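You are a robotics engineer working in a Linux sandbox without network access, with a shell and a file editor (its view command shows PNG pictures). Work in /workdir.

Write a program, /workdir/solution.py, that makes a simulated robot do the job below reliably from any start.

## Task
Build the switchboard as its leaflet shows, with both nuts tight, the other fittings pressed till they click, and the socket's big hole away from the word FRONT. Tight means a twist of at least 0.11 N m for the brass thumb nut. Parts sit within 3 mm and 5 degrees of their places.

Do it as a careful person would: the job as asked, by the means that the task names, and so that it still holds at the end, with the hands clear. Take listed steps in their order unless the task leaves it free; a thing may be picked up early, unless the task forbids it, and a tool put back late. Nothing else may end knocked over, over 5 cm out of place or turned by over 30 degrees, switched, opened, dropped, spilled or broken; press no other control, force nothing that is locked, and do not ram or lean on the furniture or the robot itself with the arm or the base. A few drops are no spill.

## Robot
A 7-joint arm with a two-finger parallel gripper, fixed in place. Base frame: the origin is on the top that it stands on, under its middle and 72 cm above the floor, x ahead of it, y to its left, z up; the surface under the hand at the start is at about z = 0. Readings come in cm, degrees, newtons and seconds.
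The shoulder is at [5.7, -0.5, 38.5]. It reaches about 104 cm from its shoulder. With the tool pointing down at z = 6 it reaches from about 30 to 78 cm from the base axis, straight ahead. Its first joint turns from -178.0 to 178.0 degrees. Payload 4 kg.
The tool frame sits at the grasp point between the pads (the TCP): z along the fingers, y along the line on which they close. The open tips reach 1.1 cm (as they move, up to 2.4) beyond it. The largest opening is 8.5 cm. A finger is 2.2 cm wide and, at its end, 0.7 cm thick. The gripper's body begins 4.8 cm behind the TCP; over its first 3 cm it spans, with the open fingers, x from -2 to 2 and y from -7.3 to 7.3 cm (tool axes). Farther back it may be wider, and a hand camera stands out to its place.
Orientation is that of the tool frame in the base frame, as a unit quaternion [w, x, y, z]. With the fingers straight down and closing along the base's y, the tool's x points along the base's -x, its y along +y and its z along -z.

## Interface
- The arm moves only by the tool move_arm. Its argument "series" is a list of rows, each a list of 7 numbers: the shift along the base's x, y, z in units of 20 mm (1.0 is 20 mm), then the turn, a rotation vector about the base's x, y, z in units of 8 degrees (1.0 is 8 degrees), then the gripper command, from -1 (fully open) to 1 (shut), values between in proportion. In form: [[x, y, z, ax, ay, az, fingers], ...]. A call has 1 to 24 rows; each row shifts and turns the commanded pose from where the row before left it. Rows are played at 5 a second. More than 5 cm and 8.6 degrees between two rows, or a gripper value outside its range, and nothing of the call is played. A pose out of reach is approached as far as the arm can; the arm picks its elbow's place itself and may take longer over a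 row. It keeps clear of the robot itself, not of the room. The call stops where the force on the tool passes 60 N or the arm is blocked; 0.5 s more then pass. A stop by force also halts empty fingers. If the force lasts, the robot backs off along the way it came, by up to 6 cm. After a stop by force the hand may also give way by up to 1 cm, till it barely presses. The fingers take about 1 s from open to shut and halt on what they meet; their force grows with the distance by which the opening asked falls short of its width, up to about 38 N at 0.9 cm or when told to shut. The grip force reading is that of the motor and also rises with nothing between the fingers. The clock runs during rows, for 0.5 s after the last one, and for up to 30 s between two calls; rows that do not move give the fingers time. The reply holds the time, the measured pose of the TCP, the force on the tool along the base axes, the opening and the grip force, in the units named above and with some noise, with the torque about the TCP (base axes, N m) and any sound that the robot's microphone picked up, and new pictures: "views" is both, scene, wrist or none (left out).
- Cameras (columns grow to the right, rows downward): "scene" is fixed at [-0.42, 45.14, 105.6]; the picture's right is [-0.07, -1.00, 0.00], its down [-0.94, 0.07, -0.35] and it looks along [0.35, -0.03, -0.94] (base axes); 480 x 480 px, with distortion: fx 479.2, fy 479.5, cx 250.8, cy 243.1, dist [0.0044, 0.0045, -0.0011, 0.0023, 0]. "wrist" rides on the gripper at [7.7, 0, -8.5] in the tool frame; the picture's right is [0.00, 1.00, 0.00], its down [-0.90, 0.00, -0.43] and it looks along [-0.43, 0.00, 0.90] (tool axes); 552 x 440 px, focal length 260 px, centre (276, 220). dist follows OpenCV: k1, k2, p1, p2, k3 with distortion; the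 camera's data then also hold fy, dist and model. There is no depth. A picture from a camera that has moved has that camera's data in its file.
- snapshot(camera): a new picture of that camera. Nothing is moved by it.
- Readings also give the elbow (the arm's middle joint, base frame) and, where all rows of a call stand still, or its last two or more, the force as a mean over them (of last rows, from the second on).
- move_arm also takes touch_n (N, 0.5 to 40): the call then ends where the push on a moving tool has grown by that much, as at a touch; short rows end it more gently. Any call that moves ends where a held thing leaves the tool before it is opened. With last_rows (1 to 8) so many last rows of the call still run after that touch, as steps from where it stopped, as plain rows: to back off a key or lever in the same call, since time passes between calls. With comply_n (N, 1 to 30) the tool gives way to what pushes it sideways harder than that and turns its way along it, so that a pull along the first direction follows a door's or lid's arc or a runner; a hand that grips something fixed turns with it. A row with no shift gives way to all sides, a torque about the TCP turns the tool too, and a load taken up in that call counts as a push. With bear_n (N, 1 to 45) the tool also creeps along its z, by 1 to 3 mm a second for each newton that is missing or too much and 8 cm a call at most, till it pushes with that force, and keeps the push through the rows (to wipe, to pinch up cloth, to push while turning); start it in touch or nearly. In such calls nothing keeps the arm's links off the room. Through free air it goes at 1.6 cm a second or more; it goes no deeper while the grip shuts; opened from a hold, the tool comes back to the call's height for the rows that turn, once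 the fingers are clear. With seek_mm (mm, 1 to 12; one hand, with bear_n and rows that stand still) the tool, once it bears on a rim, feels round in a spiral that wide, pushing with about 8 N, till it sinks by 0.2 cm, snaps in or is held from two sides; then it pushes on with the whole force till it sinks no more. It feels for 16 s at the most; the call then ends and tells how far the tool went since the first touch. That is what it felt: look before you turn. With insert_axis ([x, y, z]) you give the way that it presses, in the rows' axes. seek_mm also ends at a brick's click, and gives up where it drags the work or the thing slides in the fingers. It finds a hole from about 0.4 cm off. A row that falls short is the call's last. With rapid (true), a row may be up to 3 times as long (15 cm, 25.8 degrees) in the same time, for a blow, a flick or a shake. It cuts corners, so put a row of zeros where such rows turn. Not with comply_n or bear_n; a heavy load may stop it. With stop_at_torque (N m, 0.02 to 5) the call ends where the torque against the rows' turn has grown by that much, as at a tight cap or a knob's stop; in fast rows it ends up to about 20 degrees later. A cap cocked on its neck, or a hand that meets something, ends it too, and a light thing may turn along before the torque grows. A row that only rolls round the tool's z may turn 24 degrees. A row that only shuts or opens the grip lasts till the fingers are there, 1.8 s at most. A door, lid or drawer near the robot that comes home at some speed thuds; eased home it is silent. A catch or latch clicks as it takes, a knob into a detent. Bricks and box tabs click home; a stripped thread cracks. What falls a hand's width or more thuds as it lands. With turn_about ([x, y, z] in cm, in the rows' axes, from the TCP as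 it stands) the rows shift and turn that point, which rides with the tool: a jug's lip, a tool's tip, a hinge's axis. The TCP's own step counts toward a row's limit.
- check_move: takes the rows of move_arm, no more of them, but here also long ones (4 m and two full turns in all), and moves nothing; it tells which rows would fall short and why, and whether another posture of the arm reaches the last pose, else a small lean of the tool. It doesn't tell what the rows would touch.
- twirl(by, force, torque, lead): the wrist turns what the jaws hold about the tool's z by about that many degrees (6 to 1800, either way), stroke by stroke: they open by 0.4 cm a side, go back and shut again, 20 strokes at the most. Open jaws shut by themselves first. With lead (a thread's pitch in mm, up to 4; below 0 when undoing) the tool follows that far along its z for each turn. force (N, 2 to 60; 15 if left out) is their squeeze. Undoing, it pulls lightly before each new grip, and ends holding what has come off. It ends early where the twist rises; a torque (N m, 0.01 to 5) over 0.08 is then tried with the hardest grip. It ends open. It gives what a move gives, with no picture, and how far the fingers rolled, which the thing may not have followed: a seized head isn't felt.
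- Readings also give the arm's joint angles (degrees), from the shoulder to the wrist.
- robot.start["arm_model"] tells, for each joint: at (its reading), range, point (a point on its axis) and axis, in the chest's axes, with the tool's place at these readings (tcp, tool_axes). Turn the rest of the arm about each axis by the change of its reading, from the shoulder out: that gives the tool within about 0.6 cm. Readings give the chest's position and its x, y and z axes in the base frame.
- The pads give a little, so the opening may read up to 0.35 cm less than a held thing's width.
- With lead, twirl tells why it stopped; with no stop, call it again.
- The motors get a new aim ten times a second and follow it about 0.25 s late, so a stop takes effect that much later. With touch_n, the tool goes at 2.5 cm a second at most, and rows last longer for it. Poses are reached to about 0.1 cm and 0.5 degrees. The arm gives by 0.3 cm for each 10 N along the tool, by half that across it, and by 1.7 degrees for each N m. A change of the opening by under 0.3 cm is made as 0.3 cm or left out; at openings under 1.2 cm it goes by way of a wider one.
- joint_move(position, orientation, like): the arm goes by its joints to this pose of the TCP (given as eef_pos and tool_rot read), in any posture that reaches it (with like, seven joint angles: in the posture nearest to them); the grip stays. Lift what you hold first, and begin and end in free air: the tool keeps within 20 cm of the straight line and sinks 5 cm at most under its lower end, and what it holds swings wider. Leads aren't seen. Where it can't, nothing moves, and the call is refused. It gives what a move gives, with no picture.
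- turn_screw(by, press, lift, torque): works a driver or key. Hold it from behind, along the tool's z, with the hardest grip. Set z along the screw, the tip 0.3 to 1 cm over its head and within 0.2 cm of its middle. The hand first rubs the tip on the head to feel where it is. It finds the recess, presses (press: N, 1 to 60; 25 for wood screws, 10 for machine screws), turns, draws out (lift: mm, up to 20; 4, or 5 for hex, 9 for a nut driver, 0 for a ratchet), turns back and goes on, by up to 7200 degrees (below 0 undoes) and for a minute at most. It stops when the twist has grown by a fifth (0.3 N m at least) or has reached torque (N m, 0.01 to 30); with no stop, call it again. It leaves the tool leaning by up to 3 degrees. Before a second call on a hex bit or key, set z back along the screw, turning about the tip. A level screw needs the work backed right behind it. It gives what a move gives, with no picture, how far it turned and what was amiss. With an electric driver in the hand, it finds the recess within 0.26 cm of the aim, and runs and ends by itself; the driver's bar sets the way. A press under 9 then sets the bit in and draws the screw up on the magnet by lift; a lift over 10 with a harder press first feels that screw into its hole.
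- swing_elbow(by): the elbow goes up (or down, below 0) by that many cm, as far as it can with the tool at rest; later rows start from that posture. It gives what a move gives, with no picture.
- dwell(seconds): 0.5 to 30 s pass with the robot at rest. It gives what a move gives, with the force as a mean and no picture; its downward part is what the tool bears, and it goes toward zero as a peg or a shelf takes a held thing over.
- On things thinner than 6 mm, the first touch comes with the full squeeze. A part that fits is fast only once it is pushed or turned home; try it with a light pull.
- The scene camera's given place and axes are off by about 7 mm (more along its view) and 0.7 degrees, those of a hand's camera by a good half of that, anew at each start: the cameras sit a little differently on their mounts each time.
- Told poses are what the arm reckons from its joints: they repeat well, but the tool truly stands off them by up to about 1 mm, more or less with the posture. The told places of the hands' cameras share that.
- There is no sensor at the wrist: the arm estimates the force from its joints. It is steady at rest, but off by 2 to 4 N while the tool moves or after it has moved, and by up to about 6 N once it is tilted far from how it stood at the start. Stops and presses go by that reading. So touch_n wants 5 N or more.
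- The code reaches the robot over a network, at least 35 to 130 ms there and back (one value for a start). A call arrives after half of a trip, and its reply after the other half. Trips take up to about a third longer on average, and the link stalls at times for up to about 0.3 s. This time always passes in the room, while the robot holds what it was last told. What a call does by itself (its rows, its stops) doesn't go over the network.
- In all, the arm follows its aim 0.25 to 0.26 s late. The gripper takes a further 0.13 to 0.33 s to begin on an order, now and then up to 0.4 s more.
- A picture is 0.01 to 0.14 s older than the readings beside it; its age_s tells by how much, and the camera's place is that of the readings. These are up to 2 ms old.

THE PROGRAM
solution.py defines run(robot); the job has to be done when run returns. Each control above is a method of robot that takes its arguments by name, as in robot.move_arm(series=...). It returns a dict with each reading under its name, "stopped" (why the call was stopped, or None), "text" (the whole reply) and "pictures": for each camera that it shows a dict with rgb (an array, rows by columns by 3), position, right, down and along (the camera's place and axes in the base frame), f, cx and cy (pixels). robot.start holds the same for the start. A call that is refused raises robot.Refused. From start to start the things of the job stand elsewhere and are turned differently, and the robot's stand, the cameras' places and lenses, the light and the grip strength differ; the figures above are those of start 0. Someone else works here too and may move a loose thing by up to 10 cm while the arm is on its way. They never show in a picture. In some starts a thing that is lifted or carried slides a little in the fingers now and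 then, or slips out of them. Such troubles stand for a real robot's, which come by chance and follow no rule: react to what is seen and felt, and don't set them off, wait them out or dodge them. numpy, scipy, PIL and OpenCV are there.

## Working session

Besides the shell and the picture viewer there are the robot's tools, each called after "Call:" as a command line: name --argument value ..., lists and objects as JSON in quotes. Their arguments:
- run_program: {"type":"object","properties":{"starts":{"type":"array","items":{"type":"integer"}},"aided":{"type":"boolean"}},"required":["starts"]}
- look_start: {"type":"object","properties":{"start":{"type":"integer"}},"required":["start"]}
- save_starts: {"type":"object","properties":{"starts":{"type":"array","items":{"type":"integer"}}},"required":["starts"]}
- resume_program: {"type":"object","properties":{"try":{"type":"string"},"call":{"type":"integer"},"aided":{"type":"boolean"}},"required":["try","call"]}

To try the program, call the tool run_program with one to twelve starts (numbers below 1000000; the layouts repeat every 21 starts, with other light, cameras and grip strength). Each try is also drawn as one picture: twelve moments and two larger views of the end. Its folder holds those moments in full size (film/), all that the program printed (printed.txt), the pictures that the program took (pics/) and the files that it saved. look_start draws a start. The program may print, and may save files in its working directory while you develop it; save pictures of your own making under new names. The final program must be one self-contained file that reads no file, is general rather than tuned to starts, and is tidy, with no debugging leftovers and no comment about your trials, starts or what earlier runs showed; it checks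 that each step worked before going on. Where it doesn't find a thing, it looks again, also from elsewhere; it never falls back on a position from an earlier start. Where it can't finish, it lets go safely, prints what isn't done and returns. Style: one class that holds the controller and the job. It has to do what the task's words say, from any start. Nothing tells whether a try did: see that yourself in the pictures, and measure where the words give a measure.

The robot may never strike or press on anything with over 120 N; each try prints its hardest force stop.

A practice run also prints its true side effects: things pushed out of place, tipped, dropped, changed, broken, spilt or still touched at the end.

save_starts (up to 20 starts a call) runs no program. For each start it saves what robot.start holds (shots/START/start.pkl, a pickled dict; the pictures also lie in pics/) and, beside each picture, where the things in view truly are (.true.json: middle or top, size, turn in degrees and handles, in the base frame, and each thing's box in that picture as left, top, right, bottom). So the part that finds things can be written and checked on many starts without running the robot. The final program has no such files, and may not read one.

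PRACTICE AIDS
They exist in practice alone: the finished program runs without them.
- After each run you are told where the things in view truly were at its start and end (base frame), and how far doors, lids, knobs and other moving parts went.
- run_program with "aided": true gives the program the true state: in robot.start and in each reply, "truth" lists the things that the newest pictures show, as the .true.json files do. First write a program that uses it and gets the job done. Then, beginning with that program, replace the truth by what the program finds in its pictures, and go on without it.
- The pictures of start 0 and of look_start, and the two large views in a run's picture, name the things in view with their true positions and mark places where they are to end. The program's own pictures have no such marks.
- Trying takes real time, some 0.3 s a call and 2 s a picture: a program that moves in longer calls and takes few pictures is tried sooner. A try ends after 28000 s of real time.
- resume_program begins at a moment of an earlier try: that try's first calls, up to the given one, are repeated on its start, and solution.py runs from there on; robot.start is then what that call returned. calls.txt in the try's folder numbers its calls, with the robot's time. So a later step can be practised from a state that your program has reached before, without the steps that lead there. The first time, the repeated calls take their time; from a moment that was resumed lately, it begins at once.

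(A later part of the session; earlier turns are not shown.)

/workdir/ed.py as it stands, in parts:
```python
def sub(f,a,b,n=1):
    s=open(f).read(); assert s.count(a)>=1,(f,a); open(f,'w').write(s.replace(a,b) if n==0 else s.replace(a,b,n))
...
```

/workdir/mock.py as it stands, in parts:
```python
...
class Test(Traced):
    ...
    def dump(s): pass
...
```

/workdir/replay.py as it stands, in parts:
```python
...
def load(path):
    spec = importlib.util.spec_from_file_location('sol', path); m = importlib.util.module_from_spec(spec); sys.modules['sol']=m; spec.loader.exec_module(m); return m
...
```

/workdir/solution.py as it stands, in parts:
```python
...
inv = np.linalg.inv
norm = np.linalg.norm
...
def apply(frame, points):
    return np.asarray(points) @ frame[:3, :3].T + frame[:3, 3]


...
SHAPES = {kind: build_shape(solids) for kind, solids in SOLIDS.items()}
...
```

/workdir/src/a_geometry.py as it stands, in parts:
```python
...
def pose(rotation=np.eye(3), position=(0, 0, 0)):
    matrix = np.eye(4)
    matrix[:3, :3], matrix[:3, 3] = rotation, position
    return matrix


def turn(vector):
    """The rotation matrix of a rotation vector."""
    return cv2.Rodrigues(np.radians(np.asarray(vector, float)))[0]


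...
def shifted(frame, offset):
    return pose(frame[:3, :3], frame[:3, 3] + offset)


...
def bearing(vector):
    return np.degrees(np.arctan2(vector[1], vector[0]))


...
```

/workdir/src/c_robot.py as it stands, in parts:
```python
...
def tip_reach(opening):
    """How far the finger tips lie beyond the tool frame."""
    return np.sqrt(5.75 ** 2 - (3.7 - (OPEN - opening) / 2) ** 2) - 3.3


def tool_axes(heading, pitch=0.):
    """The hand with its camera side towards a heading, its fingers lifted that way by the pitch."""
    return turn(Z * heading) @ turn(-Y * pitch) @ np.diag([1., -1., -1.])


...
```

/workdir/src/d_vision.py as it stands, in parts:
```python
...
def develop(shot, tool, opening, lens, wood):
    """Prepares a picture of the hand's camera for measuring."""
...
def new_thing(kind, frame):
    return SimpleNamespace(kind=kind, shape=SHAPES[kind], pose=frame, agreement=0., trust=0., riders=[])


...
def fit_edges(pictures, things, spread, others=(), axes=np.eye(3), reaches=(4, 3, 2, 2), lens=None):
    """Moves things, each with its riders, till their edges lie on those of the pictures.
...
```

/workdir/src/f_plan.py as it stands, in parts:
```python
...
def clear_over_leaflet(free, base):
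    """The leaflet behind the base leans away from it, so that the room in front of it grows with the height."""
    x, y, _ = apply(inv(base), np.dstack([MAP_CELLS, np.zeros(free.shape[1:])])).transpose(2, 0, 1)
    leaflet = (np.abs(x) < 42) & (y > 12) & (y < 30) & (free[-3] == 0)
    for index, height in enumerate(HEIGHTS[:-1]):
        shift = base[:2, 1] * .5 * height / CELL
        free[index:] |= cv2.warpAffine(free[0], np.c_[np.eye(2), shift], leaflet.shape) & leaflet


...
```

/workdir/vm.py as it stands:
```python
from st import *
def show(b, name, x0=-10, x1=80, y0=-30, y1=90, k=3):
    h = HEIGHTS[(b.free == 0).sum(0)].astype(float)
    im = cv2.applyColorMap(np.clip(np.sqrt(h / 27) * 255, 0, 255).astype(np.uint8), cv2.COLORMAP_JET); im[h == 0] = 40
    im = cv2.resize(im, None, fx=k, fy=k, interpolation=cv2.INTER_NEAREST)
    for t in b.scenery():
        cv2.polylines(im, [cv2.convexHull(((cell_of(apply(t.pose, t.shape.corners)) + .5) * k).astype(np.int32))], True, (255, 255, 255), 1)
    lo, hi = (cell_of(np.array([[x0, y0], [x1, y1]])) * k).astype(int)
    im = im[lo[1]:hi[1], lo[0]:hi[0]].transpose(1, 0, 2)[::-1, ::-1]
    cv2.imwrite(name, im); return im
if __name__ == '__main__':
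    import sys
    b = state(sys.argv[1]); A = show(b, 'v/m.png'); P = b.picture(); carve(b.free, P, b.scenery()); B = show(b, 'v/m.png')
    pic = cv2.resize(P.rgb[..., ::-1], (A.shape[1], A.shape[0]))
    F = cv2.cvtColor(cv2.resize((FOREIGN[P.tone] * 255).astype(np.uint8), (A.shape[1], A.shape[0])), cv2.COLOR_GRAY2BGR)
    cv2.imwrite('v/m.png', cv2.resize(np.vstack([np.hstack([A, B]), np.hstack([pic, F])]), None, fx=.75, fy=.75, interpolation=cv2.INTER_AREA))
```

```bash
cd /workdir && cat src/c_robot.py; cat x1.py h5.py h7.py replay.py ed.py build.py mocks.sh; pgrep -af python; cat v/replay.log
```

```text
# ---------------------------------------------------------------------------------------------
# The arm and the hand

SHOULDER = np.array([6., 0., 38.48])
UPPER_ARM, FOREARM, HAND = 42.08, 31.44, 30.95
OPEN = 8.53
CAMERA = np.array([7.7, 0., -8.5])
STAND = np.array([(-20., -12., 5.8), (11.3, 20.3, 8.8)])
JOINT_AXES = (Z, Y, -Z, Y, -Z, Y, -Z)
JOINT_COMFORT = np.array([(-125, -8, -110, 0, -112, -28, -168), (125, 122, 110, 146, 112, 116, 168)])
LINK_LENGTHS = (0, UPPER_ARM, 0, FOREARM, 0, HAND, 0)


def tip_reach(opening):
    """How far the finger tips lie beyond the tool frame."""
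    return np.sqrt(5.75 ** 2 - (3.7 - (OPEN - opening) / 2) ** 2) - 3.3


def tool_axes(heading, pitch=0.):
    """The hand with its camera side towards a heading, its fingers lifted that way by the pitch."""
    return turn(Z * heading) @ turn(-Y * pitch) @ np.diag([1., -1., -1.])


def finger_pieces(opening):
    """Half thickness and outline (y, z in the tool frame) of a finger's pad, its back and its links."""
    y, z = opening / 2, tip_reach(opening)
    return [(1.1, [(y, z), (y + .7, z), (y + .7, z - 3.75), (y, z - 3.75)]),
            (.8, [(y + .7, z - .4), (y + 1.3, z - 1.2), (y + 1.4, z - 3.4), (y + 2.9, z - 4.5), (y + .2, z - 4.5)]),
            (1.5, [(y + .2, z - 4.1), (y + 3.1, z - 4.6), (max(y + 3.1, 6.), -6.), (6.8, -8.5), (.7, -7.7)])]


def hand_balls(opening):
    """Balls (x, y, z, radius in the tool frame) that cover the hand; the first twelve are the fingers' ends."""
    y, z = opening / 2, tip_reach(opening)
    finger = [(.6, y + .35, z - .5, .5), (.4, y + .65, z - 1.6, .75), (.4, y + .65, z - 2.9, .75),
              (.4, y + 1.7, z - 5.4, 1.4), (.4, 5.3, -7.3, 1.6)]
    return np.array([(i * x, j * y, z, radius) for x, y, z, radius in finger for i in (-1, 1) for j in (-1, 1)]
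                    + [(0, 0, -10.4, 5.6), (0, 0, -15, 3.8)] + [(0, 0, -z, 4.7) for z in (19, 23, 27, HAND)]
                    + [(8.3, 0, -9.7, 2.5)] + [(5.5, y, -15.5, 2.5) for y in (-3, 0, 3)])


def carried(tools, points):
    """Where points of the tool frame are for each of several poses."""
    return points @ tools[:, :3, :3].transpose(0, 2, 1) + tools[:, None, :3, 3]


def table_room(tools, opening):
    """How high the hand, but for the fingers' ends, stays over the table."""
    balls = hand_balls(opening)[12:]
    return (carried(tools, balls[:, :3])[..., 2] - balls[:, 3]).min(1)


def polar(tools):
    """Poses as the wrist's azimuth and radius, the tool's height, its lean (two angles) and its twist."""
    wrist = tools[:, :3, 3] - HAND * tools[:, :3, 2] - SHOULDER
    azimuth = bearing(wrist.T)
    local = turns(np.outer(-azimuth, Z)) @ tools[:, :3, :3] @ tool_axes(0)
    twist = np.degrees(np.arctan2(local[:, 1, 0] - local[:, 0, 1], local[:, 0, 0] + local[:, 1, 1]))
    lean = Rotation.from_matrix(local @ turns(np.outer(-twist, Z))).as_rotvec(degrees=True)
    return np.c_[azimuth, norm(wrist[:, :2], axis=1), tools[:, 2, 3], lean[:, :2], twist]


def from_polar(rows):
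    around = turns(np.outer(rows[:, 0], Z))
    tools = np.tile(np.eye(4), (len(rows), 1, 1))
    tools[:, :3, :3] = around @ turns(rows[:, 3:6] * [1, 1, 0]) @ turns(np.outer(rows[:, 5], Z)) @ tool_axes(0)
    tools[:, :3, 3] = SHOULDER + around[:, :, 0] * rows[:, 1:2] + HAND * tools[:, :3, 2]
    tools[:, 2, 3] = rows[:, 2]
    return tools


def forearm(tools):
    """The places of the wrist and of the raised elbow."""
    wrist = tools[:, :3, 3] - HAND * tools[:, :3, 2]
    distance = norm(wrist - SHOULDER, axis=1, keepdims=True)
    line = (wrist - SHOULDER) / distance
    up = Z - line * line[:, 2:]
    along = np.clip((UPPER_ARM ** 2 - FOREARM ** 2 + distance ** 2) / 2 / distance, 0, UPPER_ARM)
    return wrist, SHOULDER + along * line + np.sqrt(UPPER_ARM ** 2 - along ** 2) * up / norm(up, axis=1, keepdims=True)


def droop(tools):
    """How far the hand bends down from the line of the raised forearm, in the arm's plane."""
    wrist, elbow = forearm(tools)
    side = np.cross(Z, wrist - SHOULDER)
    sine = (np.cross(wrist - elbow, tools[:, :3, 2]) * side).sum(1) / norm(side, axis=1) / FOREARM
    return np.degrees(np.arcsin(np.clip(sine, -1, 1)))


def strain(tools):
    """How awkward poses are for the arm: 0 is easy, 50 and more is out of reach."""
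    wrist, elbow = forearm(tools)
    distance = norm(wrist - SHOULDER, axis=1)
    bend = np.degrees(np.arccos(np.clip(((wrist - elbow) * tools[:, :3, 2]).sum(1) / FOREARM, -1, 1)))
    azimuth, radius, *_, twist = polar(tools).T
    ahead = ((elbow - SHOULDER) * (wrist - SHOULDER))[:, :2].sum(1) / radius
    nearest = np.hypot(radius, np.maximum(np.abs(wrist[:, 2] + 1.5 - SHOULDER[2]) - 1.5, 0))
    slack = np.array([(nearest - 24.7) / 2, 72.6 - distance, (radius - 17) / 3, ahead / 3, (108 - bend) / 8,
                      (droop(tools) + 20) / 10, (101 - np.abs(azimuth)) / 2, (160 - np.abs(twist)) / 15])
    return (np.maximum(3 - slack, 0) + 50 * (slack < 0)).sum(0) + np.abs(twist) / 60


def links(joints):
    """The places and axes of the joints at some angles, and the pose of the arm's end."""
    frame, places, axes = pose(position=SHOULDER), [], []
    for angle, axis, length in zip(joints, JOINT_AXES, LINK_LENGTHS):
        places.append(frame[:3, 3])
        axes.append(frame[:3, :3] @ axis)
        frame = frame @ pose(turn(axis * angle)) @ pose(position=Z * length)
    return np.array(places), np.array(axes), frame


def postures(joints, path):
    """The joints' angles and places along a path, for an arm that follows it by the smallest steps."""
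    angles, spots = [], []
    for goal in path @ inv(path[0]) @ links(joints)[2]:
        for _ in range(2):
            places, axes, end = links(joints)
            slope = np.c_[np.cross(axes, end[:3, 3] - places) / 100, axes]
            miss = np.r_[np.degrees((goal - end)[:3, 3] / 100), turn_between(end, goal)]
            joints = joints + slope @ np.linalg.solve(slope.T @ slope + 1e-5 * np.eye(6), miss)
        angles.append(joints)
        spots.append(places)
    return np.array(angles), np.array(spots)


def difference(start, end):
    """The distance and the angle between two poses."""
    return norm(end[:3, 3] - start[:3, 3]), norm(turn_between(start, end))


def within(start, end, distance, angle):
    return bool((np.array(difference(start, end)) <= (distance, angle)).all())


def trace(corners):
    """Poses, a row apart, along straight lines between corners in polar terms."""
    rows = [corners[:1]]
    for start, end in zip(corners, corners[1:]):
        azimuth, radius, height, *lean, twist = end - start
        sweep = np.radians(azimuth) * (max(start[1], end[1]) + norm(start[3:5]) / 2)
        count = max((norm([sweep, radius, 1.5 * height]) + norm(lean) * .3) / 4.4, norm([*lean, azimuth + twist]) / 8)
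        rows.append(np.linspace(start, end, int(np.ceil(count)) + 1)[1:])
    return from_polar(np.vstack(rows))
from vm import *
b = state('027_start10_363'); part = [p for p in b.loose if p.kind == 'cover'][0]
A = show(b, 'v/m.png'); clear_over_leaflet(b.free, b.base.pose); b.distances = distances_of(b.free); B = show(b, 'v/m.png'); cv2.imwrite('v/m.png', np.hstack([A, B])[::2, ::2])
g = b.plan_grasp(part, 0); print(D(g), g.opening, g.tool[:3, 3])
b = state('027_start15_52'); P = b.picture()
s = new_thing('nut', level(20.02, 23.5)); fit_edges([P], [s], ON_TABLE, [], reaches=(7, 4, 3, 2)); appraise([P], [P.clear], s); print(D(s), s.quality, s.crowding)
b = state('027_start10_363'); part = [p for p in b.loose if p.kind == 'cover'][0]; clear_over_leaflet(b.free, b.base.pose); b.distances = distances_of(b.free)
for g in grasps_of(part):
    if g.pitch == 0:
        ap = np.array([backed_off(g.tool, gap) for gap in (0, 2, 4.5, 7)]); hb = hand_balls(g.opening); P = carried(ap, hb[:, :3]); r = room_at(P, b.distances, []) - hb[:, 3]; r2 = room_at(P, b.distances * 0 + 99, b.scenery(part)) - hb[:, 3]
        print(g.tool[:3, 3], r.min().round(2), hb[r[0].argmin()], r2.min().round(2), hb[r2[0].argmin()])
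print(b.distances[int(cell_of(np.array([45, 28]))[1]), int(cell_of(np.array([45, 28]))[0])])
import pickle, glob, numpy as np, sys
from types import SimpleNamespace as NS
from replay import load
m = load('solution.py'); np.set_printoptions(precision=2, suppress=True, linewidth=200)
NAME = dict(rocker='rocker', regulator='fan reg', indicator='red ind', socket='socket', charger='black ch', cover='cover', knob='regulator knob', nut='brass', terminal='terminal', grid='grid')
D = [d for f in sorted(glob.glob('runs/*/holds.pkl')) for d in pickle.load(open(f, 'rb'))]
E = {}
for d in D:
    if not d['truth'] or (sys.argv[1:] and d['kind'] not in sys.argv[1:]): continue
    mid = m.SHAPES[d['kind']].middle
    p = m.apply(d['tool'] @ d['prior'], mid)
    t = min([t for t in d['truth'] if t['name'].startswith(NAME[d['kind']])], key=lambda t: np.linalg.norm(np.array(t['centre']) - p))
    tr = m.apply(np.linalg.inv(d['tool']), np.array(t['centre']))
    s = NS(tool=d['tool'], grasp=NS(width=d['width'], hold=d['prior'].copy()), held=m.new_thing(d['kind'], d['tool'] @ d['prior']))
    m.SwitchboardBuilder.measure_hold(s, m.develop(d['shot'], d['tool'], d['opening'], d['lens'], d['wood']))
    print(d['run'][6:], d['name'][:3], d['kind'][:6].ljust(6), 'true-prior', tr - m.apply(d['prior'], mid), 'post-true', m.apply(s.grasp.hold, mid) - tr, f"pitch {np.degrees(s.grasp.hold[0,2]-d['prior'][0,2]):.1f} ag {s.held.agreement:.2f}")
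import pickle, glob, numpy as np, sys, time
from types import SimpleNamespace as NS
from replay import load
m = load('solution.py'); np.set_printoptions(precision=2, suppress=True, linewidth=200)
NAME = dict(rocker='rocker', regulator='fan reg', indicator='red ind', socket='socket', charger='black ch', cover='cover', knob='regulator knob', nut='brass', terminal='terminal', grid='grid')
D = [d for f in sorted(glob.glob('runs/*/holds.pkl')) for d in pickle.load(open(f, 'rb'))]
for d in D:
    if not d['truth'] or (d['run'][5:]+d['name'][:3]) not in sys.argv[1:]: continue
    mid = m.SHAPES[d['kind']].middle
    p = m.apply(d['tool'] @ d['prior'], mid)
    t = min([t for t in d['truth'] if t['name'].startswith(NAME[d['kind']])], key=lambda t: np.linalg.norm(np.array(t['centre']) - p))
    tr = m.apply(np.linalg.inv(d['tool']), np.array(t['centre']))
    P = m.develop(d['shot'], d['tool'], d['opening'], d['lens'], d['wood']); tool=d['tool']
    print(d['run'], d['name'])
    import cv2
    im = cv2.resize(P.rgb[..., ::-1], None, fx=3, fy=3, interpolation=cv2.INTER_CUBIC)
    for slide, pitch in m.product((0, .4, .9), (0, 9, -9)):
        t0=time.time()
        pivot = tool @ m.pose(position=m.Z * (m.tip_reach(d['width']) - .4))
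        g = m.new_thing(d['kind'], pivot @ m.pose(m.turn(m.Y * pitch), m.Z * slide) @ m.inv(pivot) @ tool @ d['prior'])
        m.fit_edges([P], [g], m.HOLD_SPREAD, axes=tool[:3, :3], reaches=(5, 3, 2))
        h = m.inv(tool) @ g.pose
        print('  ', slide, pitch, m.apply(h, mid) - tr, f'pitch {np.degrees(h[0,2]-d["prior"][0,2]):.1f} ag {g.agreement:.2f} {time.time()-t0:.3f}')
        if pitch == 0 and slide < .5:
            for a, b in zip(g.shape.start, g.shape.end):
                q = (m.project(P, m.apply(g.pose, [a, b])) + .5) * 3
                cv2.line(im, tuple(q[0].astype(int)), tuple(q[1].astype(int)), (0, 0, 255) if slide == 0 else (0, 255, 0), 1)
    c = (m.project(P, p) * 3).astype(int)
    cv2.imwrite('v/h7.png', np.hstack([im[c[1]-200:c[1]+200, c[0]-220:c[0]+220], cv2.resize(P.rgb[..., ::-1], None, fx=3, fy=3, interpolation=cv2.INTER_CUBIC)[c[1]-200:c[1]+200, c[0]-220:c[0]+220]]))
"""replay.py SOLFILE RUN...: replays logged runs, and saves the state at each measure_hold into RUN/holds.pkl"""
import sys, pickle, glob, json, copy, re, os, importlib.util, numpy as np, cv2
def load(path):
    spec = importlib.util.spec_from_file_location('sol', path); m = importlib.util.module_from_spec(spec); sys.modules['sol']=m; spec.loader.exec_module(m); return m
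class Done(BaseException): pass
class Refused(Exception): pass
def pic(run, name):
    j = json.load(open(f'{run}/pics/{name}.json')); return j, cv2.imread(f'{run}/pics/{name}.png')[..., ::-1].copy()
class Replay:
    Refused = Refused
    def __init__(s, run):
        s.log = pickle.load(open(run + '/calls.pkl', 'rb')); s.n = 0; s.run = run
        s.names = [os.path.basename(f)[:-4] for f in sorted(glob.glob(run + '/pics/*_wrist.png'), key=lambda f: int(os.path.basename(f).split('_')[0]))][1:]
        st = run.split('start')[-1]
        s.start = pickle.load(open(f'{run}/start.pkl' if os.path.exists(f'{run}/start.pkl') else f'shots/{st}/start.pkl', 'rb'))
    def __getattr__(s, name):
        def f(**k):
            if s.n >= len(s.log): raise Done
            nm, kk, o = s.log[s.n]; s.n += 1
            if nm != name: print('diverged at', s.n, nm, name); raise Done
            if 'wrist' in o.get('pictures', {}):
                s.last = s.names.pop(0); o['pictures']['wrist']['rgb'] = pic(s.run, s.last)[1]
            return o
        return f
if __name__ == '__main__':
    m = load(sys.argv[1])
    for run in sys.argv[2:]:
        r = Replay(run); out = []
        class B(m.SwitchboardBuilder):
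            def measure_hold(s, picture):
                d = dict(run=run, name=r.last, shot=picture.shot, tool=s.tool, opening=s.reply['grip_width'], lens=s.lens, wood=s.wood, kind=s.held.kind,
                         prior=s.grasp.hold.copy(), width=s.grasp.width, truth=s.reply.get('truth'), base=s.base.pose.copy(), step=s.steps[0])
                ok = super().measure_hold(picture); d['post'] = s.grasp.hold.copy(); out.append(d); return ok
            def recognise(s, part):
                seen = super().recognise(part)
                if seen:
                    P = s.picture(); recs.append(dict(run=run, name=r.last, shot=P.shot, tool=s.tool, opening=s.reply['grip_width'], lens=s.lens, wood=s.wood, kind=seen.kind, pose=seen.pose.copy(), truth=s.reply.get('truth')))
                return seen
        recs = []
        try: B(r).build()
        except Done: pass
        pickle.dump(out, open(run + '/holds.pkl', 'wb')); pickle.dump(recs, open(run + '/recs.pkl', 'wb')); print(run, len(out), r.n, len(r.log))
def sub(f,a,b,n=1):
    s=open(f).read(); assert s.count(a)>=1,(f,a); open(f,'w').write(s.replace(a,b) if n==0 else s.replace(a,b,n))
def between(f,a,b,new):
    s=open(f).read(); i=s.index(a); j=s.index(b,i); open(f,'w').write(s[:i]+new+s[j:])
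a,b,c,d,e,f,g=['/workdir/src/'+n for n in 'a_geometry.py b_shapes.py c_robot.py d_vision.py e_search.py f_plan.py g_job.py'.split()]
t,m='/workdir/tracer.py','/workdir/mock.py'
"""python3 build.py [final | kinds...]"""
import os,sys
s=''.join(open('/workdir/src/'+f).read() for f in sorted(os.listdir('/workdir/src')) if f.endswith('.py'))
if sys.argv[1:]!=['final']: s+=f'\nONLY = {sys.argv[1:]!r}\n'+open('/workdir/tracer.py').read()
open('/workdir/solution.py','w').write(s); compile(s,'solution.py','exec'); print(len(s.split('\n')),'lines')
#!/bin/bash
# runs mocks two at a time
printf '%s\n' "$@" | xargs -P2 -I{} sh -c 'timeout 260 python3 mock.py {} 2>&1 | cut -c1-330 || echo "{} timeout"'
7609 xargs -P2 -I{} sh -c timeout 250 python3 replay.py {}/solution.py {} 2>&1 | tail -1
7688 sh -c timeout 250 python3 replay.py runs/027_start15/solution.py runs/027_start15 2>&1 | tail -1
7689 timeout 250 python3 replay.py runs/027_start15/solution.py runs/027_start15
7799 sh -c timeout 250 python3 replay.py runs/027_start18/solution.py runs/027_start18 2>&1 | tail -1
7800 timeout 250 python3 replay.py runs/027_start18/solution.py runs/027_start18
runs/027_start7 15 354 354
runs/027_start5 13 431 431
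runs/027_start8 13 352 352
runs/027_start9 14 328 328
runs/027_start10 13 397 397
runs/027_start11 15 414 414
runs/027_start13 25 247 247
runs/027_start14 20 393 393
runs/027_start16 17 446 446
runs/027_start17 14 341 341
```

```bash
cd /workdir && cat > e35.py <<'E'
from ed import *
sub(f, """    leaflet = (np.abs(x) < 42) & (y > 12) & (y < 30) & (free[-3] == 0)
""", """    leaflet = (np.abs(x) < 42) & (y > 12) & (y < 30) & (cv2.erode(free[-3], np.ones((13, 13), np.uint8)) == 0)
""")
E
PYTHONPATH=. python3 e35.py && python3 build.py && python3 x1.py; cat tracer.py
```

```text
1882 lines
grasp[33. 43.  2.  7. -4. 59.] fin1 p8 sk0 w5.8 c64 6.6000000000000005 [42.24 28.04  2.32]
nut[20.04 23.49  0.45] y0.4 up1.00 ag0.68 tr1.13 0.6262031124279744 0.1559354954967118
[42.23 28.22  2.18] 0.76 [ 0.6  -4.05  1.02  0.5 ] -0.49 [-0.4   5.4  -3.88  1.4 ]
[42.23 28.22  2.18] 0.76 [-0.6   4.05  1.02  0.5 ] -0.49 [ 0.4  -5.4  -3.88  1.4 ]
[39.61 28.11  2.67] 4.48 [-0.4 -5.3 -7.3  1.6] -0.55 [-0.4  5.3 -7.3  1.6]
[39.61 28.11  2.67] 4.48 [-0.4  5.3 -7.3  1.6] -0.55 [-0.4 -5.3 -7.3  1.6]
[42.23 28.22  2.18] 0.76 [-0.6   4.05  1.02  0.5 ] -0.49 [ 0.4  -5.4  -3.88  1.4 ]
[42.23 28.22  2.18] 0.76 [ 0.6  -4.05  1.02  0.5 ] -0.49 [-0.4   5.4  -3.88  1.4 ]
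[44.85 28.33  2.68] 0.15 [-0.4  5.3 -7.3  1.6] 2.66 [ 0.4 -5.3 -7.3  1.6]
[44.85 28.33  2.68] 0.15 [-0.4 -5.3 -7.3  1.6] 2.66 [-0.4  5.3 -7.3  1.6]
[ 2.75  3.25  3.75  4.25  5.25  5.75  6.75  7.75  8.75 10.25 11.75 13.75 16.25]

# ----- development tracing (not part of the final program)
import pickle as _pickle, time as _time, traceback as _tb
np.set_printoptions(precision=2, suppress=True, linewidth=200)
_STD = ('t:', 'eef_pos', 'tool_rot', 'ft_force', 'mean force', 'moment', 'grip_width', 'finger_force', 'joint', 'elbow', 'chest', 'truth')
def _d(v):
    if isinstance(v, SimpleNamespace) and hasattr(v, 'kind'):
        R = v.pose[:3, :3]
        return f"{v.kind}{middle_of(v)} y{bearing(R[:, 0]) if abs(R[2, 2]) > .7 else bearing(R[:, 2]):.1f} up{R[2, 2]:.2f} ag{v.agreement:.2f} tr{v.trust:.2f}"
    if isinstance(v, SimpleNamespace) and hasattr(v, 'skew'):
        return f"grasp{polar(v.tool[None])[0].round(0)} fin{int(v.final)} p{v.pitch} sk{v.skew} w{v.width:.1f} c{v.cost:.0f}"
    if isinstance(v, np.ndarray) and v.shape == (4, 4): return f"P{v[:3, 3]}{polar(v[None])[0, 3:].round(0)}"
    if isinstance(v, SimpleNamespace): return 'pic'
    if isinstance(v, list): return f'[{len(v)}]'
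    return str(v)
class _Robot:
    def __init__(s, robot, out):
        s.r, s.start, s.Refused, s.n, s.out, s.log = robot, robot.start, robot.Refused, 0, out, []
    def __getattr__(s, name):
        def f(**k):
            o = getattr(s.r, name)(**k); s.n += 1
            s.log.append((name, k, {a: ({c: {d: e for d, e in p.items() if d != 'rgb'} for c, p in b.items()} if a == 'pictures' else b) for a, b in o.items()}))
            extra = ' | '.join(l for l in o['text'].split('\n') if not l.startswith(_STD))
            if name == 'check_move':
                if 'every row' not in extra: s.out(f'  #{s.n} check {extra[:230]}')
            elif name == 'swing_elbow': s.out(f"  #{s.n} swing q{np.round(o['joint angles']).astype(int)}")
            elif extra or set(k) - {'series', 'views'}:
                s.out(f"  #{s.n} {name[:5]} {dict((a, b) for a, b in k.items() if a in ('touch_n', 'seek_mm'))} z{o['eef_pos'][2]} F{o['ft_force']} w{o['grip_width']} {extra.replace('the commanded pose now lies on the row', '')[:200]}")
            return o
        return f
class Traced(SwitchboardBuilder):
    def __init__(s, robot):
        s.lines = []; s.depth = 0
        super().__init__(_Robot(robot, s.say))
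    def say(s, text): s.lines.append(text)
    def dump(s):
        open('trace.txt', 'w').write('\n'.join(s.lines) + '\n'); _pickle.dump(s.robot.log, open('calls.pkl', 'wb'))
def _wrap(name, extra=None):
    inner = getattr(SwitchboardBuilder, name)
    def f(s, *a, **k):
        if name == 'plan_grasp' and s.held: return inner(s, *a, **k)
        if name == 'complete': s.say(f'===== {a} t={s.reply["t"]}')
        try: r = inner(s, *a, **k)
        except RuntimeError as e:
            if not hasattr(e, 'told'): s.say(f'!! #{s.robot.n} t{s.reply["t"]:.0f} {name}: {e}'); e.told = 1
            raise
        s.say(f'#{s.robot.n} t{s.reply["t"]:.0f} {name}({", ".join(map(_d, a)) if name not in ("plan_grasp", "take", "insert", "press_home", "recognise", "travel") else ""}) -> {_d(r)} {extra(s, *a) if extra else ""}')
        if name == 'complete': s.dump()
        return r
    setattr(Traced, name, f)
def _hold(s, *a):
    h = s.grasp.hold; return f'{h[:3, 3]} rot{np.degrees(h[:3, 2] * [1, 1, 0])}'
for _n, _e in dict(complete=None, plan_grasp=None, recognise=None, take=lambda s, *a: f"w{s.reply['grip_width']} " + (_hold(s) if s.held else ''),
                   plan_set_down=None, search=None, find_assembly=None, tighten=None, press_home=None,
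                   settle=lambda s, g: f'err{(s.tool - g)[:3, 3]}{turn_between(g, s.tool)}',
                   insert=lambda s, k, seat: f'left{(s.tool - seat)[:3, 3]}', press=None,
                   measure_hold=lambda s, *a: _hold(s) + f' {_d(s.held)}',
                   follow_assembly=lambda s, *a: _d(s.base) + (' ' + _d(s.grid) if s.grid else ''),
                   calibrate=lambda s, *a: f'{s.lens[:3, 3]} {turn_between(np.eye(4), s.lens)}',
                   take_stock=lambda s, *a: '\n    ' + '\n    '.join([_d(p) for p in s.loose] + ['hint ' + _d(p) for p in s.hints[:6]])).items():
    _wrap(_n, _e)
ATTEMPTS = 5
def run(robot):
    b = Traced(robot)
    b.steps = [s for s in b.steps if not ONLY or s[0] in ONLY]
    if ONLY:
        b.missing = lambda kind: sum(st[0] in family_of(kind) for st in b.steps + [s for s in LEAFLET if s[0] not in ONLY]) - sum(p.kind in family_of(kind) for p in b.loose)
    try: b.build()
    except Exception: print(_tb.format_exc()[-1500:]); b.say(_tb.format_exc())
    print('t', b.reply['t'], 'calls', b.robot.n); b.dump()
_pc, _why = posture_cost, []
def posture_cost(joints, path, distances):
    c = _pc(joints, path, distances)
    if c >= 50:
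        A, P = postures(joints, path); E = np.array([P[:, 2] + (P[:, 4] - P[:, 2]) * k for k in (0, .25, .5)]); r = np.minimum(room_at(E, distances, []), E[..., 2]).min(0) - 6
        _why.append(f'c{c:.0f} max{np.abs(A).max(0).astype(int)} end{A[-1].astype(int)} room{r.min():.0f}@{r.argmin()}/{len(r)} elbow{P[r.argmin(), 2].round()}')
    return c
SwitchboardBuilder.routes.__globals__['posture_cost'] = posture_cost
def _tr(s, *a):
    r = f"{_d(a[0])} q{np.round(s.reply['joint angles']).astype(int)} {_why[0] if _why else ''}"; _why.clear(); return r
_wrap('travel', _tr); _wrap('unwind', lambda s: f"q{np.round(s.reply['joint angles']).astype(int)}")
```

```bash
cd /workdir && sleep 60; cat v/replay.log | tail -3; ls runs/*/holds.pkl | wc -l; python3 h5.py > v/h5.txt; wc -l v/h5.txt; awk '{print $3}' v/h5.txt | sort | uniq -c; grep -c . v/h5.txt; grep termin v/h5.txt
```

```text
runs/027_start16 17 446 446
runs/027_start17 14 341 341
runs/027_start18 18 438 438
26
326 v/h5.txt
     25 charge
     14 cover
     29 grid
     15 indica
     14 knob
     73 nut
     18 regula
     78 rocker
     17 socket
     43 termin
326
19_start0 033 termin true-prior [0.01 0.05 0.02] post-true [-0.05 -0.16 -0.07] pitch 3.6 ag 0.77
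19_start0 034 termin true-prior [-0.    0.15  0.08] post-true [-0.05 -0.17 -0.08] pitch 0.3 ag 0.77
19_start1 029 termin true-prior [ 0.13  0.03 -0.01] post-true [-0.2  -0.02 -0.03] pitch 5.7 ag 0.84
19_start1 030 termin true-prior [0.21 0.05 0.03] post-true [-0.22 -0.03 -0.01] pitch 1.3 ag 0.82
19_start12 033 termin true-prior [-0.07  0.04  0.03] post-true [-0.19 -0.15 -0.01] pitch 4.9 ag 0.69
19_start7 032 termin true-prior [-0.08 -0.01 -0.03] post-true [-0.03 -0.05 -0.01] pitch 2.6 ag 0.84
19_start7 033 termin true-prior [0.07 0.09 0.01] post-true [-0.08 -0.11 -0.  ] pitch 0.2 ag 0.83
21_start0 035 termin true-prior [0.06 0.05 0.04] post-true [-0.11 -0.19 -0.12] pitch 5.0 ag 0.80
21_start0 036 termin true-prior [0.05 0.16 0.01] post-true [-0.08 -0.16  0.  ] pitch 0.4 ag 0.79
21_start2 033 termin true-prior [-0.08 -0.02  0.02] post-true [-0.1  -0.1  -0.07] pitch 5.2 ag 0.75
21_start2 035 termin true-prior [0.12 0.18 0.01] post-true [-0.17 -0.17  0.01] pitch 2.9 ag 0.79
21_start6 034 termin true-prior [-0.12  0.05 -0.  ] post-true [-0.03 -0.18 -0.01] pitch 2.4 ag 0.72
21_start6 036 termin true-prior [ 0.08  0.18 -0.02] post-true [-0.1  -0.19  0.08] pitch 0.2 ag 0.76
24_start1 031 termin true-prior [0.14 0.06 0.05] post-true [-0.2  -0.05 -0.11] pitch 3.6 ag 0.78
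24_start1 033 termin true-prior [ 0.15 -0.01  0.1 ] post-true [-0.18  0.02 -0.09] pitch 2.7 ag 0.78
24_start12 033 termin true-prior [-0.1   0.07  0.01] post-true [-0.03 -0.15 -0.09] pitch -0.2 ag 0.72
24_start2 034 termin true-prior [-0.12 -0.02 -0.02] post-true [-0.04 -0.07 -0.03] pitch 2.2 ag 0.72
24_start3 050 termin true-prior [-0.09 -0.04  0.03] post-true [ 0.07 -0.01 -0.09] pitch -1.8 ag 0.67
24_start4 032 termin true-prior [-0.09 -0.04  0.  ] post-true [ 0.02 -0.02 -0.02] pitch 5.0 ag 0.79
24_start4 034 termin true-prior [0.04 0.1  0.06] post-true [-0.13 -0.07 -0.04] pitch 4.8 ag 0.75
24_start5 033 termin true-prior [-0.   -0.02 -0.02] post-true [-0.11  0.09  0.03] pitch 2.3 ag 0.85
24_start6 034 termin true-prior [-0.14  0.01  0.02] post-true [ 0.04 -0.11 -0.04] pitch 0.5 ag 0.62
24_start7 033 termin true-prior [-0.03  0.06 -0.04] post-true [-0.01 -0.13 -0.07] pitch 4.4 ag 0.86
24_start7 035 termin true-prior [0.04 0.1  0.08] post-true [-0.09 -0.1  -0.05] pitch -0.1 ag 0.82
27_start10 035 termin true-prior [ 0.18  0.05 -0.06] post-true [-0.05 -0.06  0.27] pitch -0.6 ag 0.68
27_start11 033 termin true-prior [ 0.16 -0.05  0.01] post-true [-0.09  0.19 -0.02] pitch 5.3 ag 0.73
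27_start11 035 termin true-prior [ 0.09 -0.16 -0.02] post-true [-0.05  0.19  0.  ] pitch 0.5 ag 0.78
27_start13 031 termin true-prior [-0.12 -0.01 -0.06] post-true [-0.02 -0.06 -0.03] pitch 2.9 ag 0.79
27_start13 033 termin true-prior [0.05 0.08 0.06] post-true [-0.07 -0.1  -0.08] pitch 4.9 ag 0.79
27_start13 034 termin true-prior [0.13 0.15 0.08] post-true [-0.11 -0.13 -0.06] pitch -2.0 ag 0.80
27_start14 029 termin true-prior [-0.14 -0.02 -0.01] post-true [0.04 0.1  0.05] pitch 2.5 ag 0.75
27_start14 031 termin true-prior [-0.   -0.16 -0.02] post-true [-0.06  0.16  0.05] pitch 1.1 ag 0.76
27_start16 050 termin true-prior [-0.06  0.04 -0.04] post-true [-0.06 -0.01  0.06] pitch 4.5 ag 0.73
27_start16 052 termin true-prior [-0.02  0.01  0.01] post-true [0.01 0.03 0.04] pitch -1.0 ag 0.72
27_start17 051 termin true-prior [ 0.02 -0.08 -0.05] post-true [-0.05  0.09  0.08] pitch 4.5 ag 0.77
27_start17 053 termin true-prior [ 0.04 -0.04  0.01] post-true [-0.02  0.05  0.04] pitch -0.6 ag 0.78
27_start18 046 termin true-prior [-0.06 -0.05  0.02] post-true [-0.08 -0.07 -0.  ] pitch 5.8 ag 0.80
27_start18 048 termin true-prior [ 0.04  0.12 -0.05] post-true [-0.06 -0.15  0.03] pitch 1.2 ag 0.79
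27_start5 033 termin true-prior [0.06 0.02 0.25] post-true [-0.15  0.04 -0.07] pitch 2.5 ag 0.80
27_start7 033 termin true-prior [-0.02 -0.04 -0.02] post-true [-0.06 -0.03 -0.07] pitch 2.5 ag 0.82
27_start7 035 termin true-prior [0.09 0.05 0.05] post-true [-0.14 -0.07 -0.04] pitch 0.7 ag 0.80
27_start8 032 termin true-prior [-0.21  0.04 -0.06] post-true [ 0.14 -0.1   0.05] pitch 2.7 ag 0.66
27_start9 031 termin true-prior [ 0.13  0.02 -0.  ] post-true [-0.14 -0.09  0.11] pitch 2.1 ag 0.77
```

```bash
cd /workdir && python3 - <<'E'
import re, numpy as np
for l in open('v/h5.txt'):
    a = [np.array(x.split(), float) for x in re.findall(r'\[([^\]]*)\]', l)]
    if abs(a[0][2]) > .17 or abs(a[0][0]) > .25 or abs(a[1][2]) > .17 or abs(a[1][0]) > .22: print(l.rstrip())
E
python3 - <<'E'
import pickle
D = pickle.load(open('/workdir/runs/027_start10/holds.pkl','rb'))
print([t for t in D[0]['truth'] if t['name'].startswith('term')])
print([t for t in D[5]['truth'] if t['name'].startswith('rock')][:1])
E
```

```text
19_start7 106 nut    true-prior [ 0.03 -0.01 -0.34] post-true [-0.13  0.03  0.08] pitch 0.7 ag 0.76
21_start0 201 rocker true-prior [-0.11 -0.02  0.34] post-true [ 0.17 -0.02  0.12] pitch 1.1 ag 0.82
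21_start2 140 rocker true-prior [ 0.16 -0.05 -0.01] post-true [-0.02  0.02  0.23] pitch -0.3 ag 0.83
21_start2 267 rocker true-prior [-0.02 -0.06 -0.23] post-true [0.06 0.07 0.07] pitch 2.4 ag 0.85
21_start2 274 rocker true-prior [-0.09  0.01 -0.33] post-true [0.02 0.01 0.17] pitch 5.5 ag 0.76
21_start2 275 rocker true-prior [-0.04 -0.02 -0.21] post-true [0.14 0.01 0.04] pitch 1.3 ag 0.83
21_start2 302 rocker true-prior [-0.05 -0.01 -0.35] post-true [0.08 0.04 0.15] pitch 3.9 ag 0.85
21_start2 303 rocker true-prior [ 0.01  0.06 -0.26] post-true [ 0.08 -0.03  0.15] pitch 1.1 ag 0.85
21_start2 310 rocker true-prior [-0.    0.01 -0.23] post-true [ 0.09 -0.    0.08] pitch 0.3 ag 0.84
21_start6 196 rocker true-prior [ 0.04 -0.    0.46] post-true [0.08 0.01 0.09] pitch 0.8 ag 0.71
24_start1 242 rocker true-prior [-0.08  0.    0.44] post-true [-0.01 -0.06 -0.01] pitch -1.6 ag 0.76
24_start1 250 rocker true-prior [-0.28 -0.02  0.7 ] post-true [ 0.35  0.03 -0.68] pitch -1.0 ag 0.72
24_start1 257 rocker true-prior [-0.6   0.01  0.39] post-true [ 0.67  0.01 -0.5 ] pitch 0.8 ag 0.63
24_start1 258 rocker true-prior [-0.63 -0.04  0.49] post-true [ 0.67  0.06 -0.62] pitch -0.1 ag 0.63
24_start1 259 rocker true-prior [-0.67 -0.08  0.61] post-true [ 0.75  0.09 -0.67] pitch -0.3 ag 0.66
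24_start1 260 rocker true-prior [-0.75 -0.08  0.68] post-true [ 0.83  0.09 -0.7 ] pitch -0.6 ag 0.68
24_start2 188 rocker true-prior [ 0.02 -0.03 -0.04] post-true [0.05 0.03 0.26] pitch -0.3 ag 0.70
24_start4 163 rocker true-prior [ 0.12 -0.03 -0.08] post-true [-0.1   0.09  0.18] pitch -0.1 ag 0.86
24_start4 262 rocker true-prior [ 0.11 -0.04 -0.06] post-true [-0.03  0.11  0.19] pitch -1.6 ag 0.93
24_start4 381 cover  true-prior [-0.02  0.06 -0.08] post-true [ 0.04 -0.06  0.47] pitch -0.4 ag 0.77
24_start6 173 rocker true-prior [0.06 0.06 0.19] post-true [ 0.16 -0.05  0.03] pitch -6.0 ag 0.66
27_start10 035 termin true-prior [ 0.18  0.05 -0.06] post-true [-0.05 -0.06  0.27] pitch -0.6 ag 0.68
27_start10 086 grid   true-prior [-0.   -0.03  0.14] post-true [-0.03  0.07  0.35] pitch 0.2 ag 0.53
27_start10 090 grid   true-prior [ 0.1  -0.04 -0.3 ] post-true [-0.08  0.04  0.26] pitch -0.7 ag 0.49
27_start10 259 rocker true-prior [ 0.06  0.02 -0.04] post-true [-0.05  0.02  0.2 ] pitch -0.6 ag 0.83
27_start10 290 rocker true-prior [ 0.15  0.01 -0.07] post-true [-0.08  0.05  0.21] pitch -0.7 ag 0.82
27_start11 074 grid   true-prior [ 0.13 -0.04  0.6 ] post-true [-0.12  0.07  0.14] pitch -2.6 ag 0.74
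27_start11 075 grid   true-prior [ 0.1   0.01 -0.22] post-true [-0.1   0.04  0.17] pitch -0.3 ag 0.73
27_start11 244 rocker true-prior [0.07 0.06 0.22] post-true [-0.16  0.    0.16] pitch 1.1 ag 0.73
27_start11 307 indica true-prior [0.07 0.05 0.35] post-true [-0.1   0.03  0.02] pitch -0.9 ag 0.86
27_start11 413 charge true-prior [ 0.08 -0.04 -0.04] post-true [-0.14  0.07  0.18] pitch 0.6 ag 0.81
27_start14 209 rocker true-prior [ 0.19  0.   -0.08] post-true [-0.25  0.06  0.14] pitch 0.7 ag 0.80
27_start14 237 rocker true-prior [ 0.26 -0.05 -0.03] post-true [-0.25  0.09  0.1 ] pitch -0.6 ag 0.84
27_start14 312 socket true-prior [-0.05 -0.05  0.01] post-true [ 0.12 -0.01  0.18] pitch -0.9 ag 0.76
27_start14 341 charge true-prior [-0.11  0.01 -0.05] post-true [ 0.19 -0.03 -0.2 ] pitch -6.7 ag 0.73
27_start14 342 charge true-prior [-0.21  0.03  0.2 ] post-true [ 0.13 -0.03 -0.11] pitch 1.7 ag 0.66
27_start14 357 charge true-prior [-0.13 -0.02  0.16] post-true [ 0.23  0.   -0.15] pitch -12.3 ag 0.74
27_start14 358 charge true-prior [-0.17  0.07  0.06] post-true [ 0.26 -0.08 -0.07] pitch -3.2 ag 0.85
27_start14 359 charge true-prior [-0.25  0.05  0.1 ] post-true [ 0.28 -0.05 -0.11] pitch 1.3 ag 0.74
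27_start16 283 rocker true-prior [ 0.08 -0.04  0.47] post-true [-0.12  0.14  0.06] pitch 2.6 ag 0.83
27_start16 408 charge true-prior [ 0.08 -0.1  -0.11] post-true [-0.16  0.13  0.18] pitch 3.3 ag 0.77
27_start16 409 charge true-prior [ 0.14 -0.14 -0.2 ] post-true [-0.1   0.16  0.19] pitch -0.8 ag 0.78
27_start16 425 cover  true-prior [0.02 0.04 0.24] post-true [-0.05  0.07 -0.04] pitch -0.3 ag 0.78
27_start18 197 rocker true-prior [ 0.17 -0.    0.02] post-true [0.05 0.01 0.2 ] pitch -1.2 ag 0.75
27_start18 285 rocker true-prior [ 0.13 -0.03 -0.02] post-true [0.06 0.03 0.24] pitch -1.1 ag 0.78
27_start18 429 charge true-prior [-0.13 -0.04 -0.19] post-true [0.17 0.03 0.11] pitch -0.8 ag 0.81
27_start5 033 termin true-prior [0.06 0.02 0.25] post-true [-0.15  0.04 -0.07] pitch 2.5 ag 0.80
27_start7 386 knob   true-prior [-0.08 -0.06 -0.26] post-true [-0.    0.01  0.09] pitch -0.8 ag 0.55
27_start8 180 rocker true-prior [ 0.05 -0.   -0.03] post-true [-0.05  0.07  0.22] pitch -0.6 ag 0.85
27_start8 209 rocker true-prior [-0.02 -0.02 -0.01] post-true [0.03 0.13 0.18] pitch -1.0 ag 0.73
27_start8 312 charge true-prior [ 0.14 -0.   -0.04] post-true [0.02 0.11 0.21] pitch -4.4 ag 0.81
27_start8 313 charge true-prior [ 0.01 -0.18 -0.22] post-true [-0.02  0.2   0.23] pitch 1.2 ag 0.78
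[{'name': 'terminal block', 'centre': [32.0, 25.2, 8.9], 'size': [5.4, 2.2, 1.5], 'yaw': 92.0, 'tilt': 0, 'foot_top_z': [8.1, 9.6]}]
[{'name': 'rocker module', 'centre': [27.0, 65.2, 1.1], 'size': [2.3, 4.5, 3.9], 'yaw': -84.0, 'tilt': 87, 'foot_top_z': [-0.1, 2.4]}]
```

```bash
cd /workdir && cat > h8.py <<'E'
import pickle, glob, numpy as np, sys
from types import SimpleNamespace as NS
from replay import load
m = load('solution.py'); np.set_printoptions(precision=2, suppress=True, linewidth=200)
NAME = dict(rocker='rocker', regulator='fan reg', indicator='red ind', socket='socket', charger='black ch', cover='cover', knob='regulator knob', nut='brass', terminal='terminal', grid='grid')
def samples():
    out = []
    for f in sorted(glob.glob('runs/*/holds.pkl')):
        last = None
        for d in pickle.load(open(f, 'rb')):
            if not d['truth']: continue
            d['first'] = last is None or not np.allclose(last['post'], d['prior']) or last['kind'] != d['kind']
            d['take'] = d['prior'] if d['first'] else last['take']; d['nth'] = 0 if d['first'] else last['nth'] + 1
            last = d
            mid = m.SHAPES[d['kind']].middle; p = m.apply(d['tool'] @ d['prior'], mid)
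            d['t'] = min([t for t in d['truth'] if t['name'].startswith(NAME[d['kind']])], key=lambda t: np.linalg.norm(np.array(t['centre']) - p))
            d['tr'] = m.apply(np.linalg.inv(d['tool']), np.array(d['t']['centre'])); d['mid'] = mid
            out.append(d)
    return out
tilt = lambda F: np.degrees(np.arccos(min(F[2, 2], 1)))
if __name__ == '__main__':
    for d in samples():
        e = d['tr'] - m.apply(d['take'], d['mid']); tt = tilt(d['tool'] @ d['take'])
        if abs(tt - d['t']['tilt']) > 1.6 or abs(e[2]) > .15 or abs(e[0]) > .22:
            print(d['run'][6:], d['name'][:3], d['nth'], d['kind'][:6].ljust(6), 'true-take', e, f"tilt take {tt:.1f} true {d['t']['tilt']} lean {np.degrees(np.arcsin(d['tool'][2,0])):.0f}")
E
python3 h8.py
```

```text
19_start7 106 0 nut    true-take [ 0.03 -0.01 -0.34] tilt take 0.2 true 0 lean 0
21_start0 201 0 rocker true-take [-0.11 -0.02  0.34] tilt take 0.1 true 2 lean -0
21_start2 267 1 rocker true-take [-0.07 -0.11 -0.08] tilt take 1.4 true 3 lean -1
21_start2 274 2 rocker true-take [-0.16 -0.04 -0.23] tilt take 0.3 true 6 lean -0
21_start2 275 3 rocker true-take [-0.19 -0.06 -0.23] tilt take 3.8 true 2 lean 4
21_start2 302 1 rocker true-take [-0.13 -0.1  -0.2 ] tilt take 0.9 true 5 lean -1
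21_start2 303 2 rocker true-take [-0.11 -0.02 -0.2 ] tilt take 2.1 true 2 lean 2
21_start2 310 3 rocker true-take [-0.12 -0.05 -0.18] tilt take 3.0 true 1 lean 3
21_start6 196 0 rocker true-take [ 0.04 -0.    0.46] tilt take 0.2 true 2 lean 0
21_start6 197 1 rocker true-take [ 0.09 -0.02  0.46] tilt take 0.5 true 2 lean 0
24_start1 242 0 rocker true-take [-0.08  0.    0.44] tilt take 0.1 true 2 lean -0
24_start1 250 1 rocker true-take [-0.02 -0.05  0.46] tilt take 0.6 true 3 lean 1
24_start1 257 2 rocker true-take [-0.28  0.    0.18] tilt take 1.2 true 7 lean -1
24_start1 258 3 rocker true-take [-0.23 -0.02  0.17] tilt take 0.8 true 6 lean 0
24_start1 259 4 rocker true-take [-0.23 -0.04  0.16] tilt take 0.8 true 6 lean 0
24_start1 260 5 rocker true-take [-0.23 -0.03  0.18] tilt take 1.2 true 6 lean -0
24_start12 202 0 rocker true-take [-0.23 -0.07  0.02] tilt take 0.2 true 0 lean -16
24_start6 173 0 rocker true-take [0.06 0.06 0.19] tilt take 0.1 true 0 lean -8
24_start6 175 2 rocker true-take [-0.03  0.04  0.17] tilt take 0.7 true 0 lean -9
24_start6 359 0 charge true-take [-0.11  0.01  0.16] tilt take 0.2 true 1 lean -8
24_start6 398 0 knob   true-take [-0.2   0.06  0.  ] tilt take 0.1 true 4 lean 8
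27_start10 086 0 grid   true-take [-0.   -0.03  0.14] tilt take 0.5 true 7 lean -8
27_start10 090 1 grid   true-take [ 0.06 -0.    0.19] tilt take 0.2 true 6 lean -8
27_start11 074 0 grid   true-take [ 0.13 -0.04  0.6 ] tilt take 0.3 true 3 lean -8
27_start11 075 1 grid   true-take [0.11 0.04 0.52] tilt take 2.7 true 1 lean -11
27_start11 244 0 rocker true-take [0.07 0.06 0.22] tilt take 0.3 true 2 lean -0
27_start11 307 0 indica true-take [0.07 0.05 0.35] tilt take 0.3 true 1 lean -0
27_start13 205 1 nut    true-take [ 0.01 -0.01 -0.09] tilt take 0.4 true 2 lean 0
27_start14 237 0 rocker true-take [ 0.26 -0.05 -0.03] tilt take 0.1 true 0 lean -8
27_start16 283 0 rocker true-take [ 0.08 -0.04  0.47] tilt take 0.2 true 4 lean -0
27_start16 284 1 rocker true-take [ 0.04 -0.07  0.47] tilt take 2.5 true 1 lean 3
27_start16 345 0 indica true-take [-0.23 -0.04 -0.  ] tilt take 0.2 true 0 lean 8
27_start16 425 0 cover  true-take [0.02 0.04 0.24] tilt take 0.4 true 0 lean -0
27_start5 033 0 termin true-take [0.06 0.02 0.25] tilt take 0.2 true 1 lean 8
27_start7 101 0 nut    true-take [0.04 0.01 0.16] tilt take 0.3 true 4 lean -8
27_start7 386 0 knob   true-take [-0.08 -0.06 -0.26] tilt take 0.1 true 0 lean -0
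27_start8 054 0 grid   true-take [-0.23 -0.05 -0.04] tilt take 0.8 true 0 lean -7
```

```bash
cd /workdir && cat > h9.py <<'E'
from h8 import *
import os
S = samples()
for d in S: d['P'] = m.develop(d['shot'], d['tool'], d['opening'], d['lens'], d['wood'])
def variant(d, spread, slides, pitches, cost):
    tool = d['tool']; start = tool @ d['take']
    pivot = tool @ m.pose(position=m.Z * (m.tip_reach(d['width']) - .4)); G = []
    for slide, pitch in m.product(slides, pitches):
        g = m.new_thing(d['kind'], m.shifted(pivot @ m.pose(m.turn(m.Y * pitch)) @ m.inv(pivot) @ start, -m.Z * slide))
        axes = m.tool_axes(m.bearing(tool[:3, 0]))
        m.fit_edges([d['P']], [g], spread, axes=axes, reaches=(4, 3, 2))
        motion = m.inv(pivot) @ g.pose @ m.inv(start) @ pivot
        g.trust = g.agreement - cost(*motion[:3, 3], motion[0, 2]); G.append(g)
    return max(G, key=lambda g: g.trust)
old = lambda a, b, o, p: .6 * abs(a) + max(-.6 * o, .22 * o) + .5 * abs(p)
V = dict(take=None,
  old=(m.HOLD_SPREAD, (0, .45, .9), (0, 9, -9), old),
  t1=((.05, .06, .2, .4, 1., .6), (0, .45, .9), (0,), old),
  t2=((.025, .06, .2, .4, .5, .6), (0, .45, .9), (0,), old),
  t3=((.025, .03, .1, .4, 1., .6), (0, .3, .6, .9), (0,), old),
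  t4=((.05, .03, .05, .4, 1., .6), (0, .3, .6, .9), (0,), old),
)
R = {}
for name, v in V.items():
    rows = []
    for d in S:
        F = variant(d, *v).pose if v else d['tool'] @ d['take']
        e = (m.apply(F, d['mid']) - np.array(d['t']['centre'])) @ m.tool_axes(m.bearing(d['tool'][:3, 0]))
        rows.append([*e, tilt(F) - d['t']['tilt'] if 1 else 0])
    rows = np.array(rows); R[name] = rows.copy()
    runs = np.array([d['run'] for d in S]); first = np.array([d['nth'] <= 1 for d in S])
    for r in set(runs): rows[runs == r, :2] -= np.median(rows[runs == r, :2], 0)
    print(name, 'rms', np.sqrt((rows[first] ** 2).mean(0)).round(3), '95%', np.percentile(abs(rows[first]), 95, 0), 'max', abs(rows[first]).max(0), 'late max', abs(rows[~first]).max(0))
pickle.dump(R, open('v/h9.pkl', 'wb'))
E
time python3 h9.py
```

```text
take rms [0.1  0.04 0.1  0.86] 95% [0.2  0.07 0.2  1.54] max [0.32 0.16 0.61 6.54] late max [0.22 0.08 0.23 5.8 ]
old rms [0.09 0.06 0.08 2.09] 95% [0.18 0.11 0.17 4.86] max [ 0.28  0.23  0.35 15.85] late max [ 0.19  0.07  0.17 12.67]
t1 rms [0.09 0.06 0.12 0.81] 95% [0.19 0.11 0.22 1.12] max [0.28 0.23 0.7  6.17] late max [0.17 0.08 0.53 5.71]
t2 rms [0.1  0.06 0.13 0.82] 95% [0.21 0.11 0.26 1.34] max [0.32 0.23 0.77 6.25] late max [0.2  0.08 0.54 5.77]
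t3 rms [0.1  0.05 0.12 0.81] 95% [0.21 0.1  0.28 1.23] max [0.32 0.15 0.42 6.17] late max [0.21 0.08 0.36 5.74]
t4 rms [0.09 0.05 0.12 0.81] 95% [0.18 0.1  0.29 1.19] max [0.27 0.14 0.93 6.12] late max [0.25 0.08 0.32 5.56]
real	2m37.687s
user	2m27.427s
sys	0m4.230s
```

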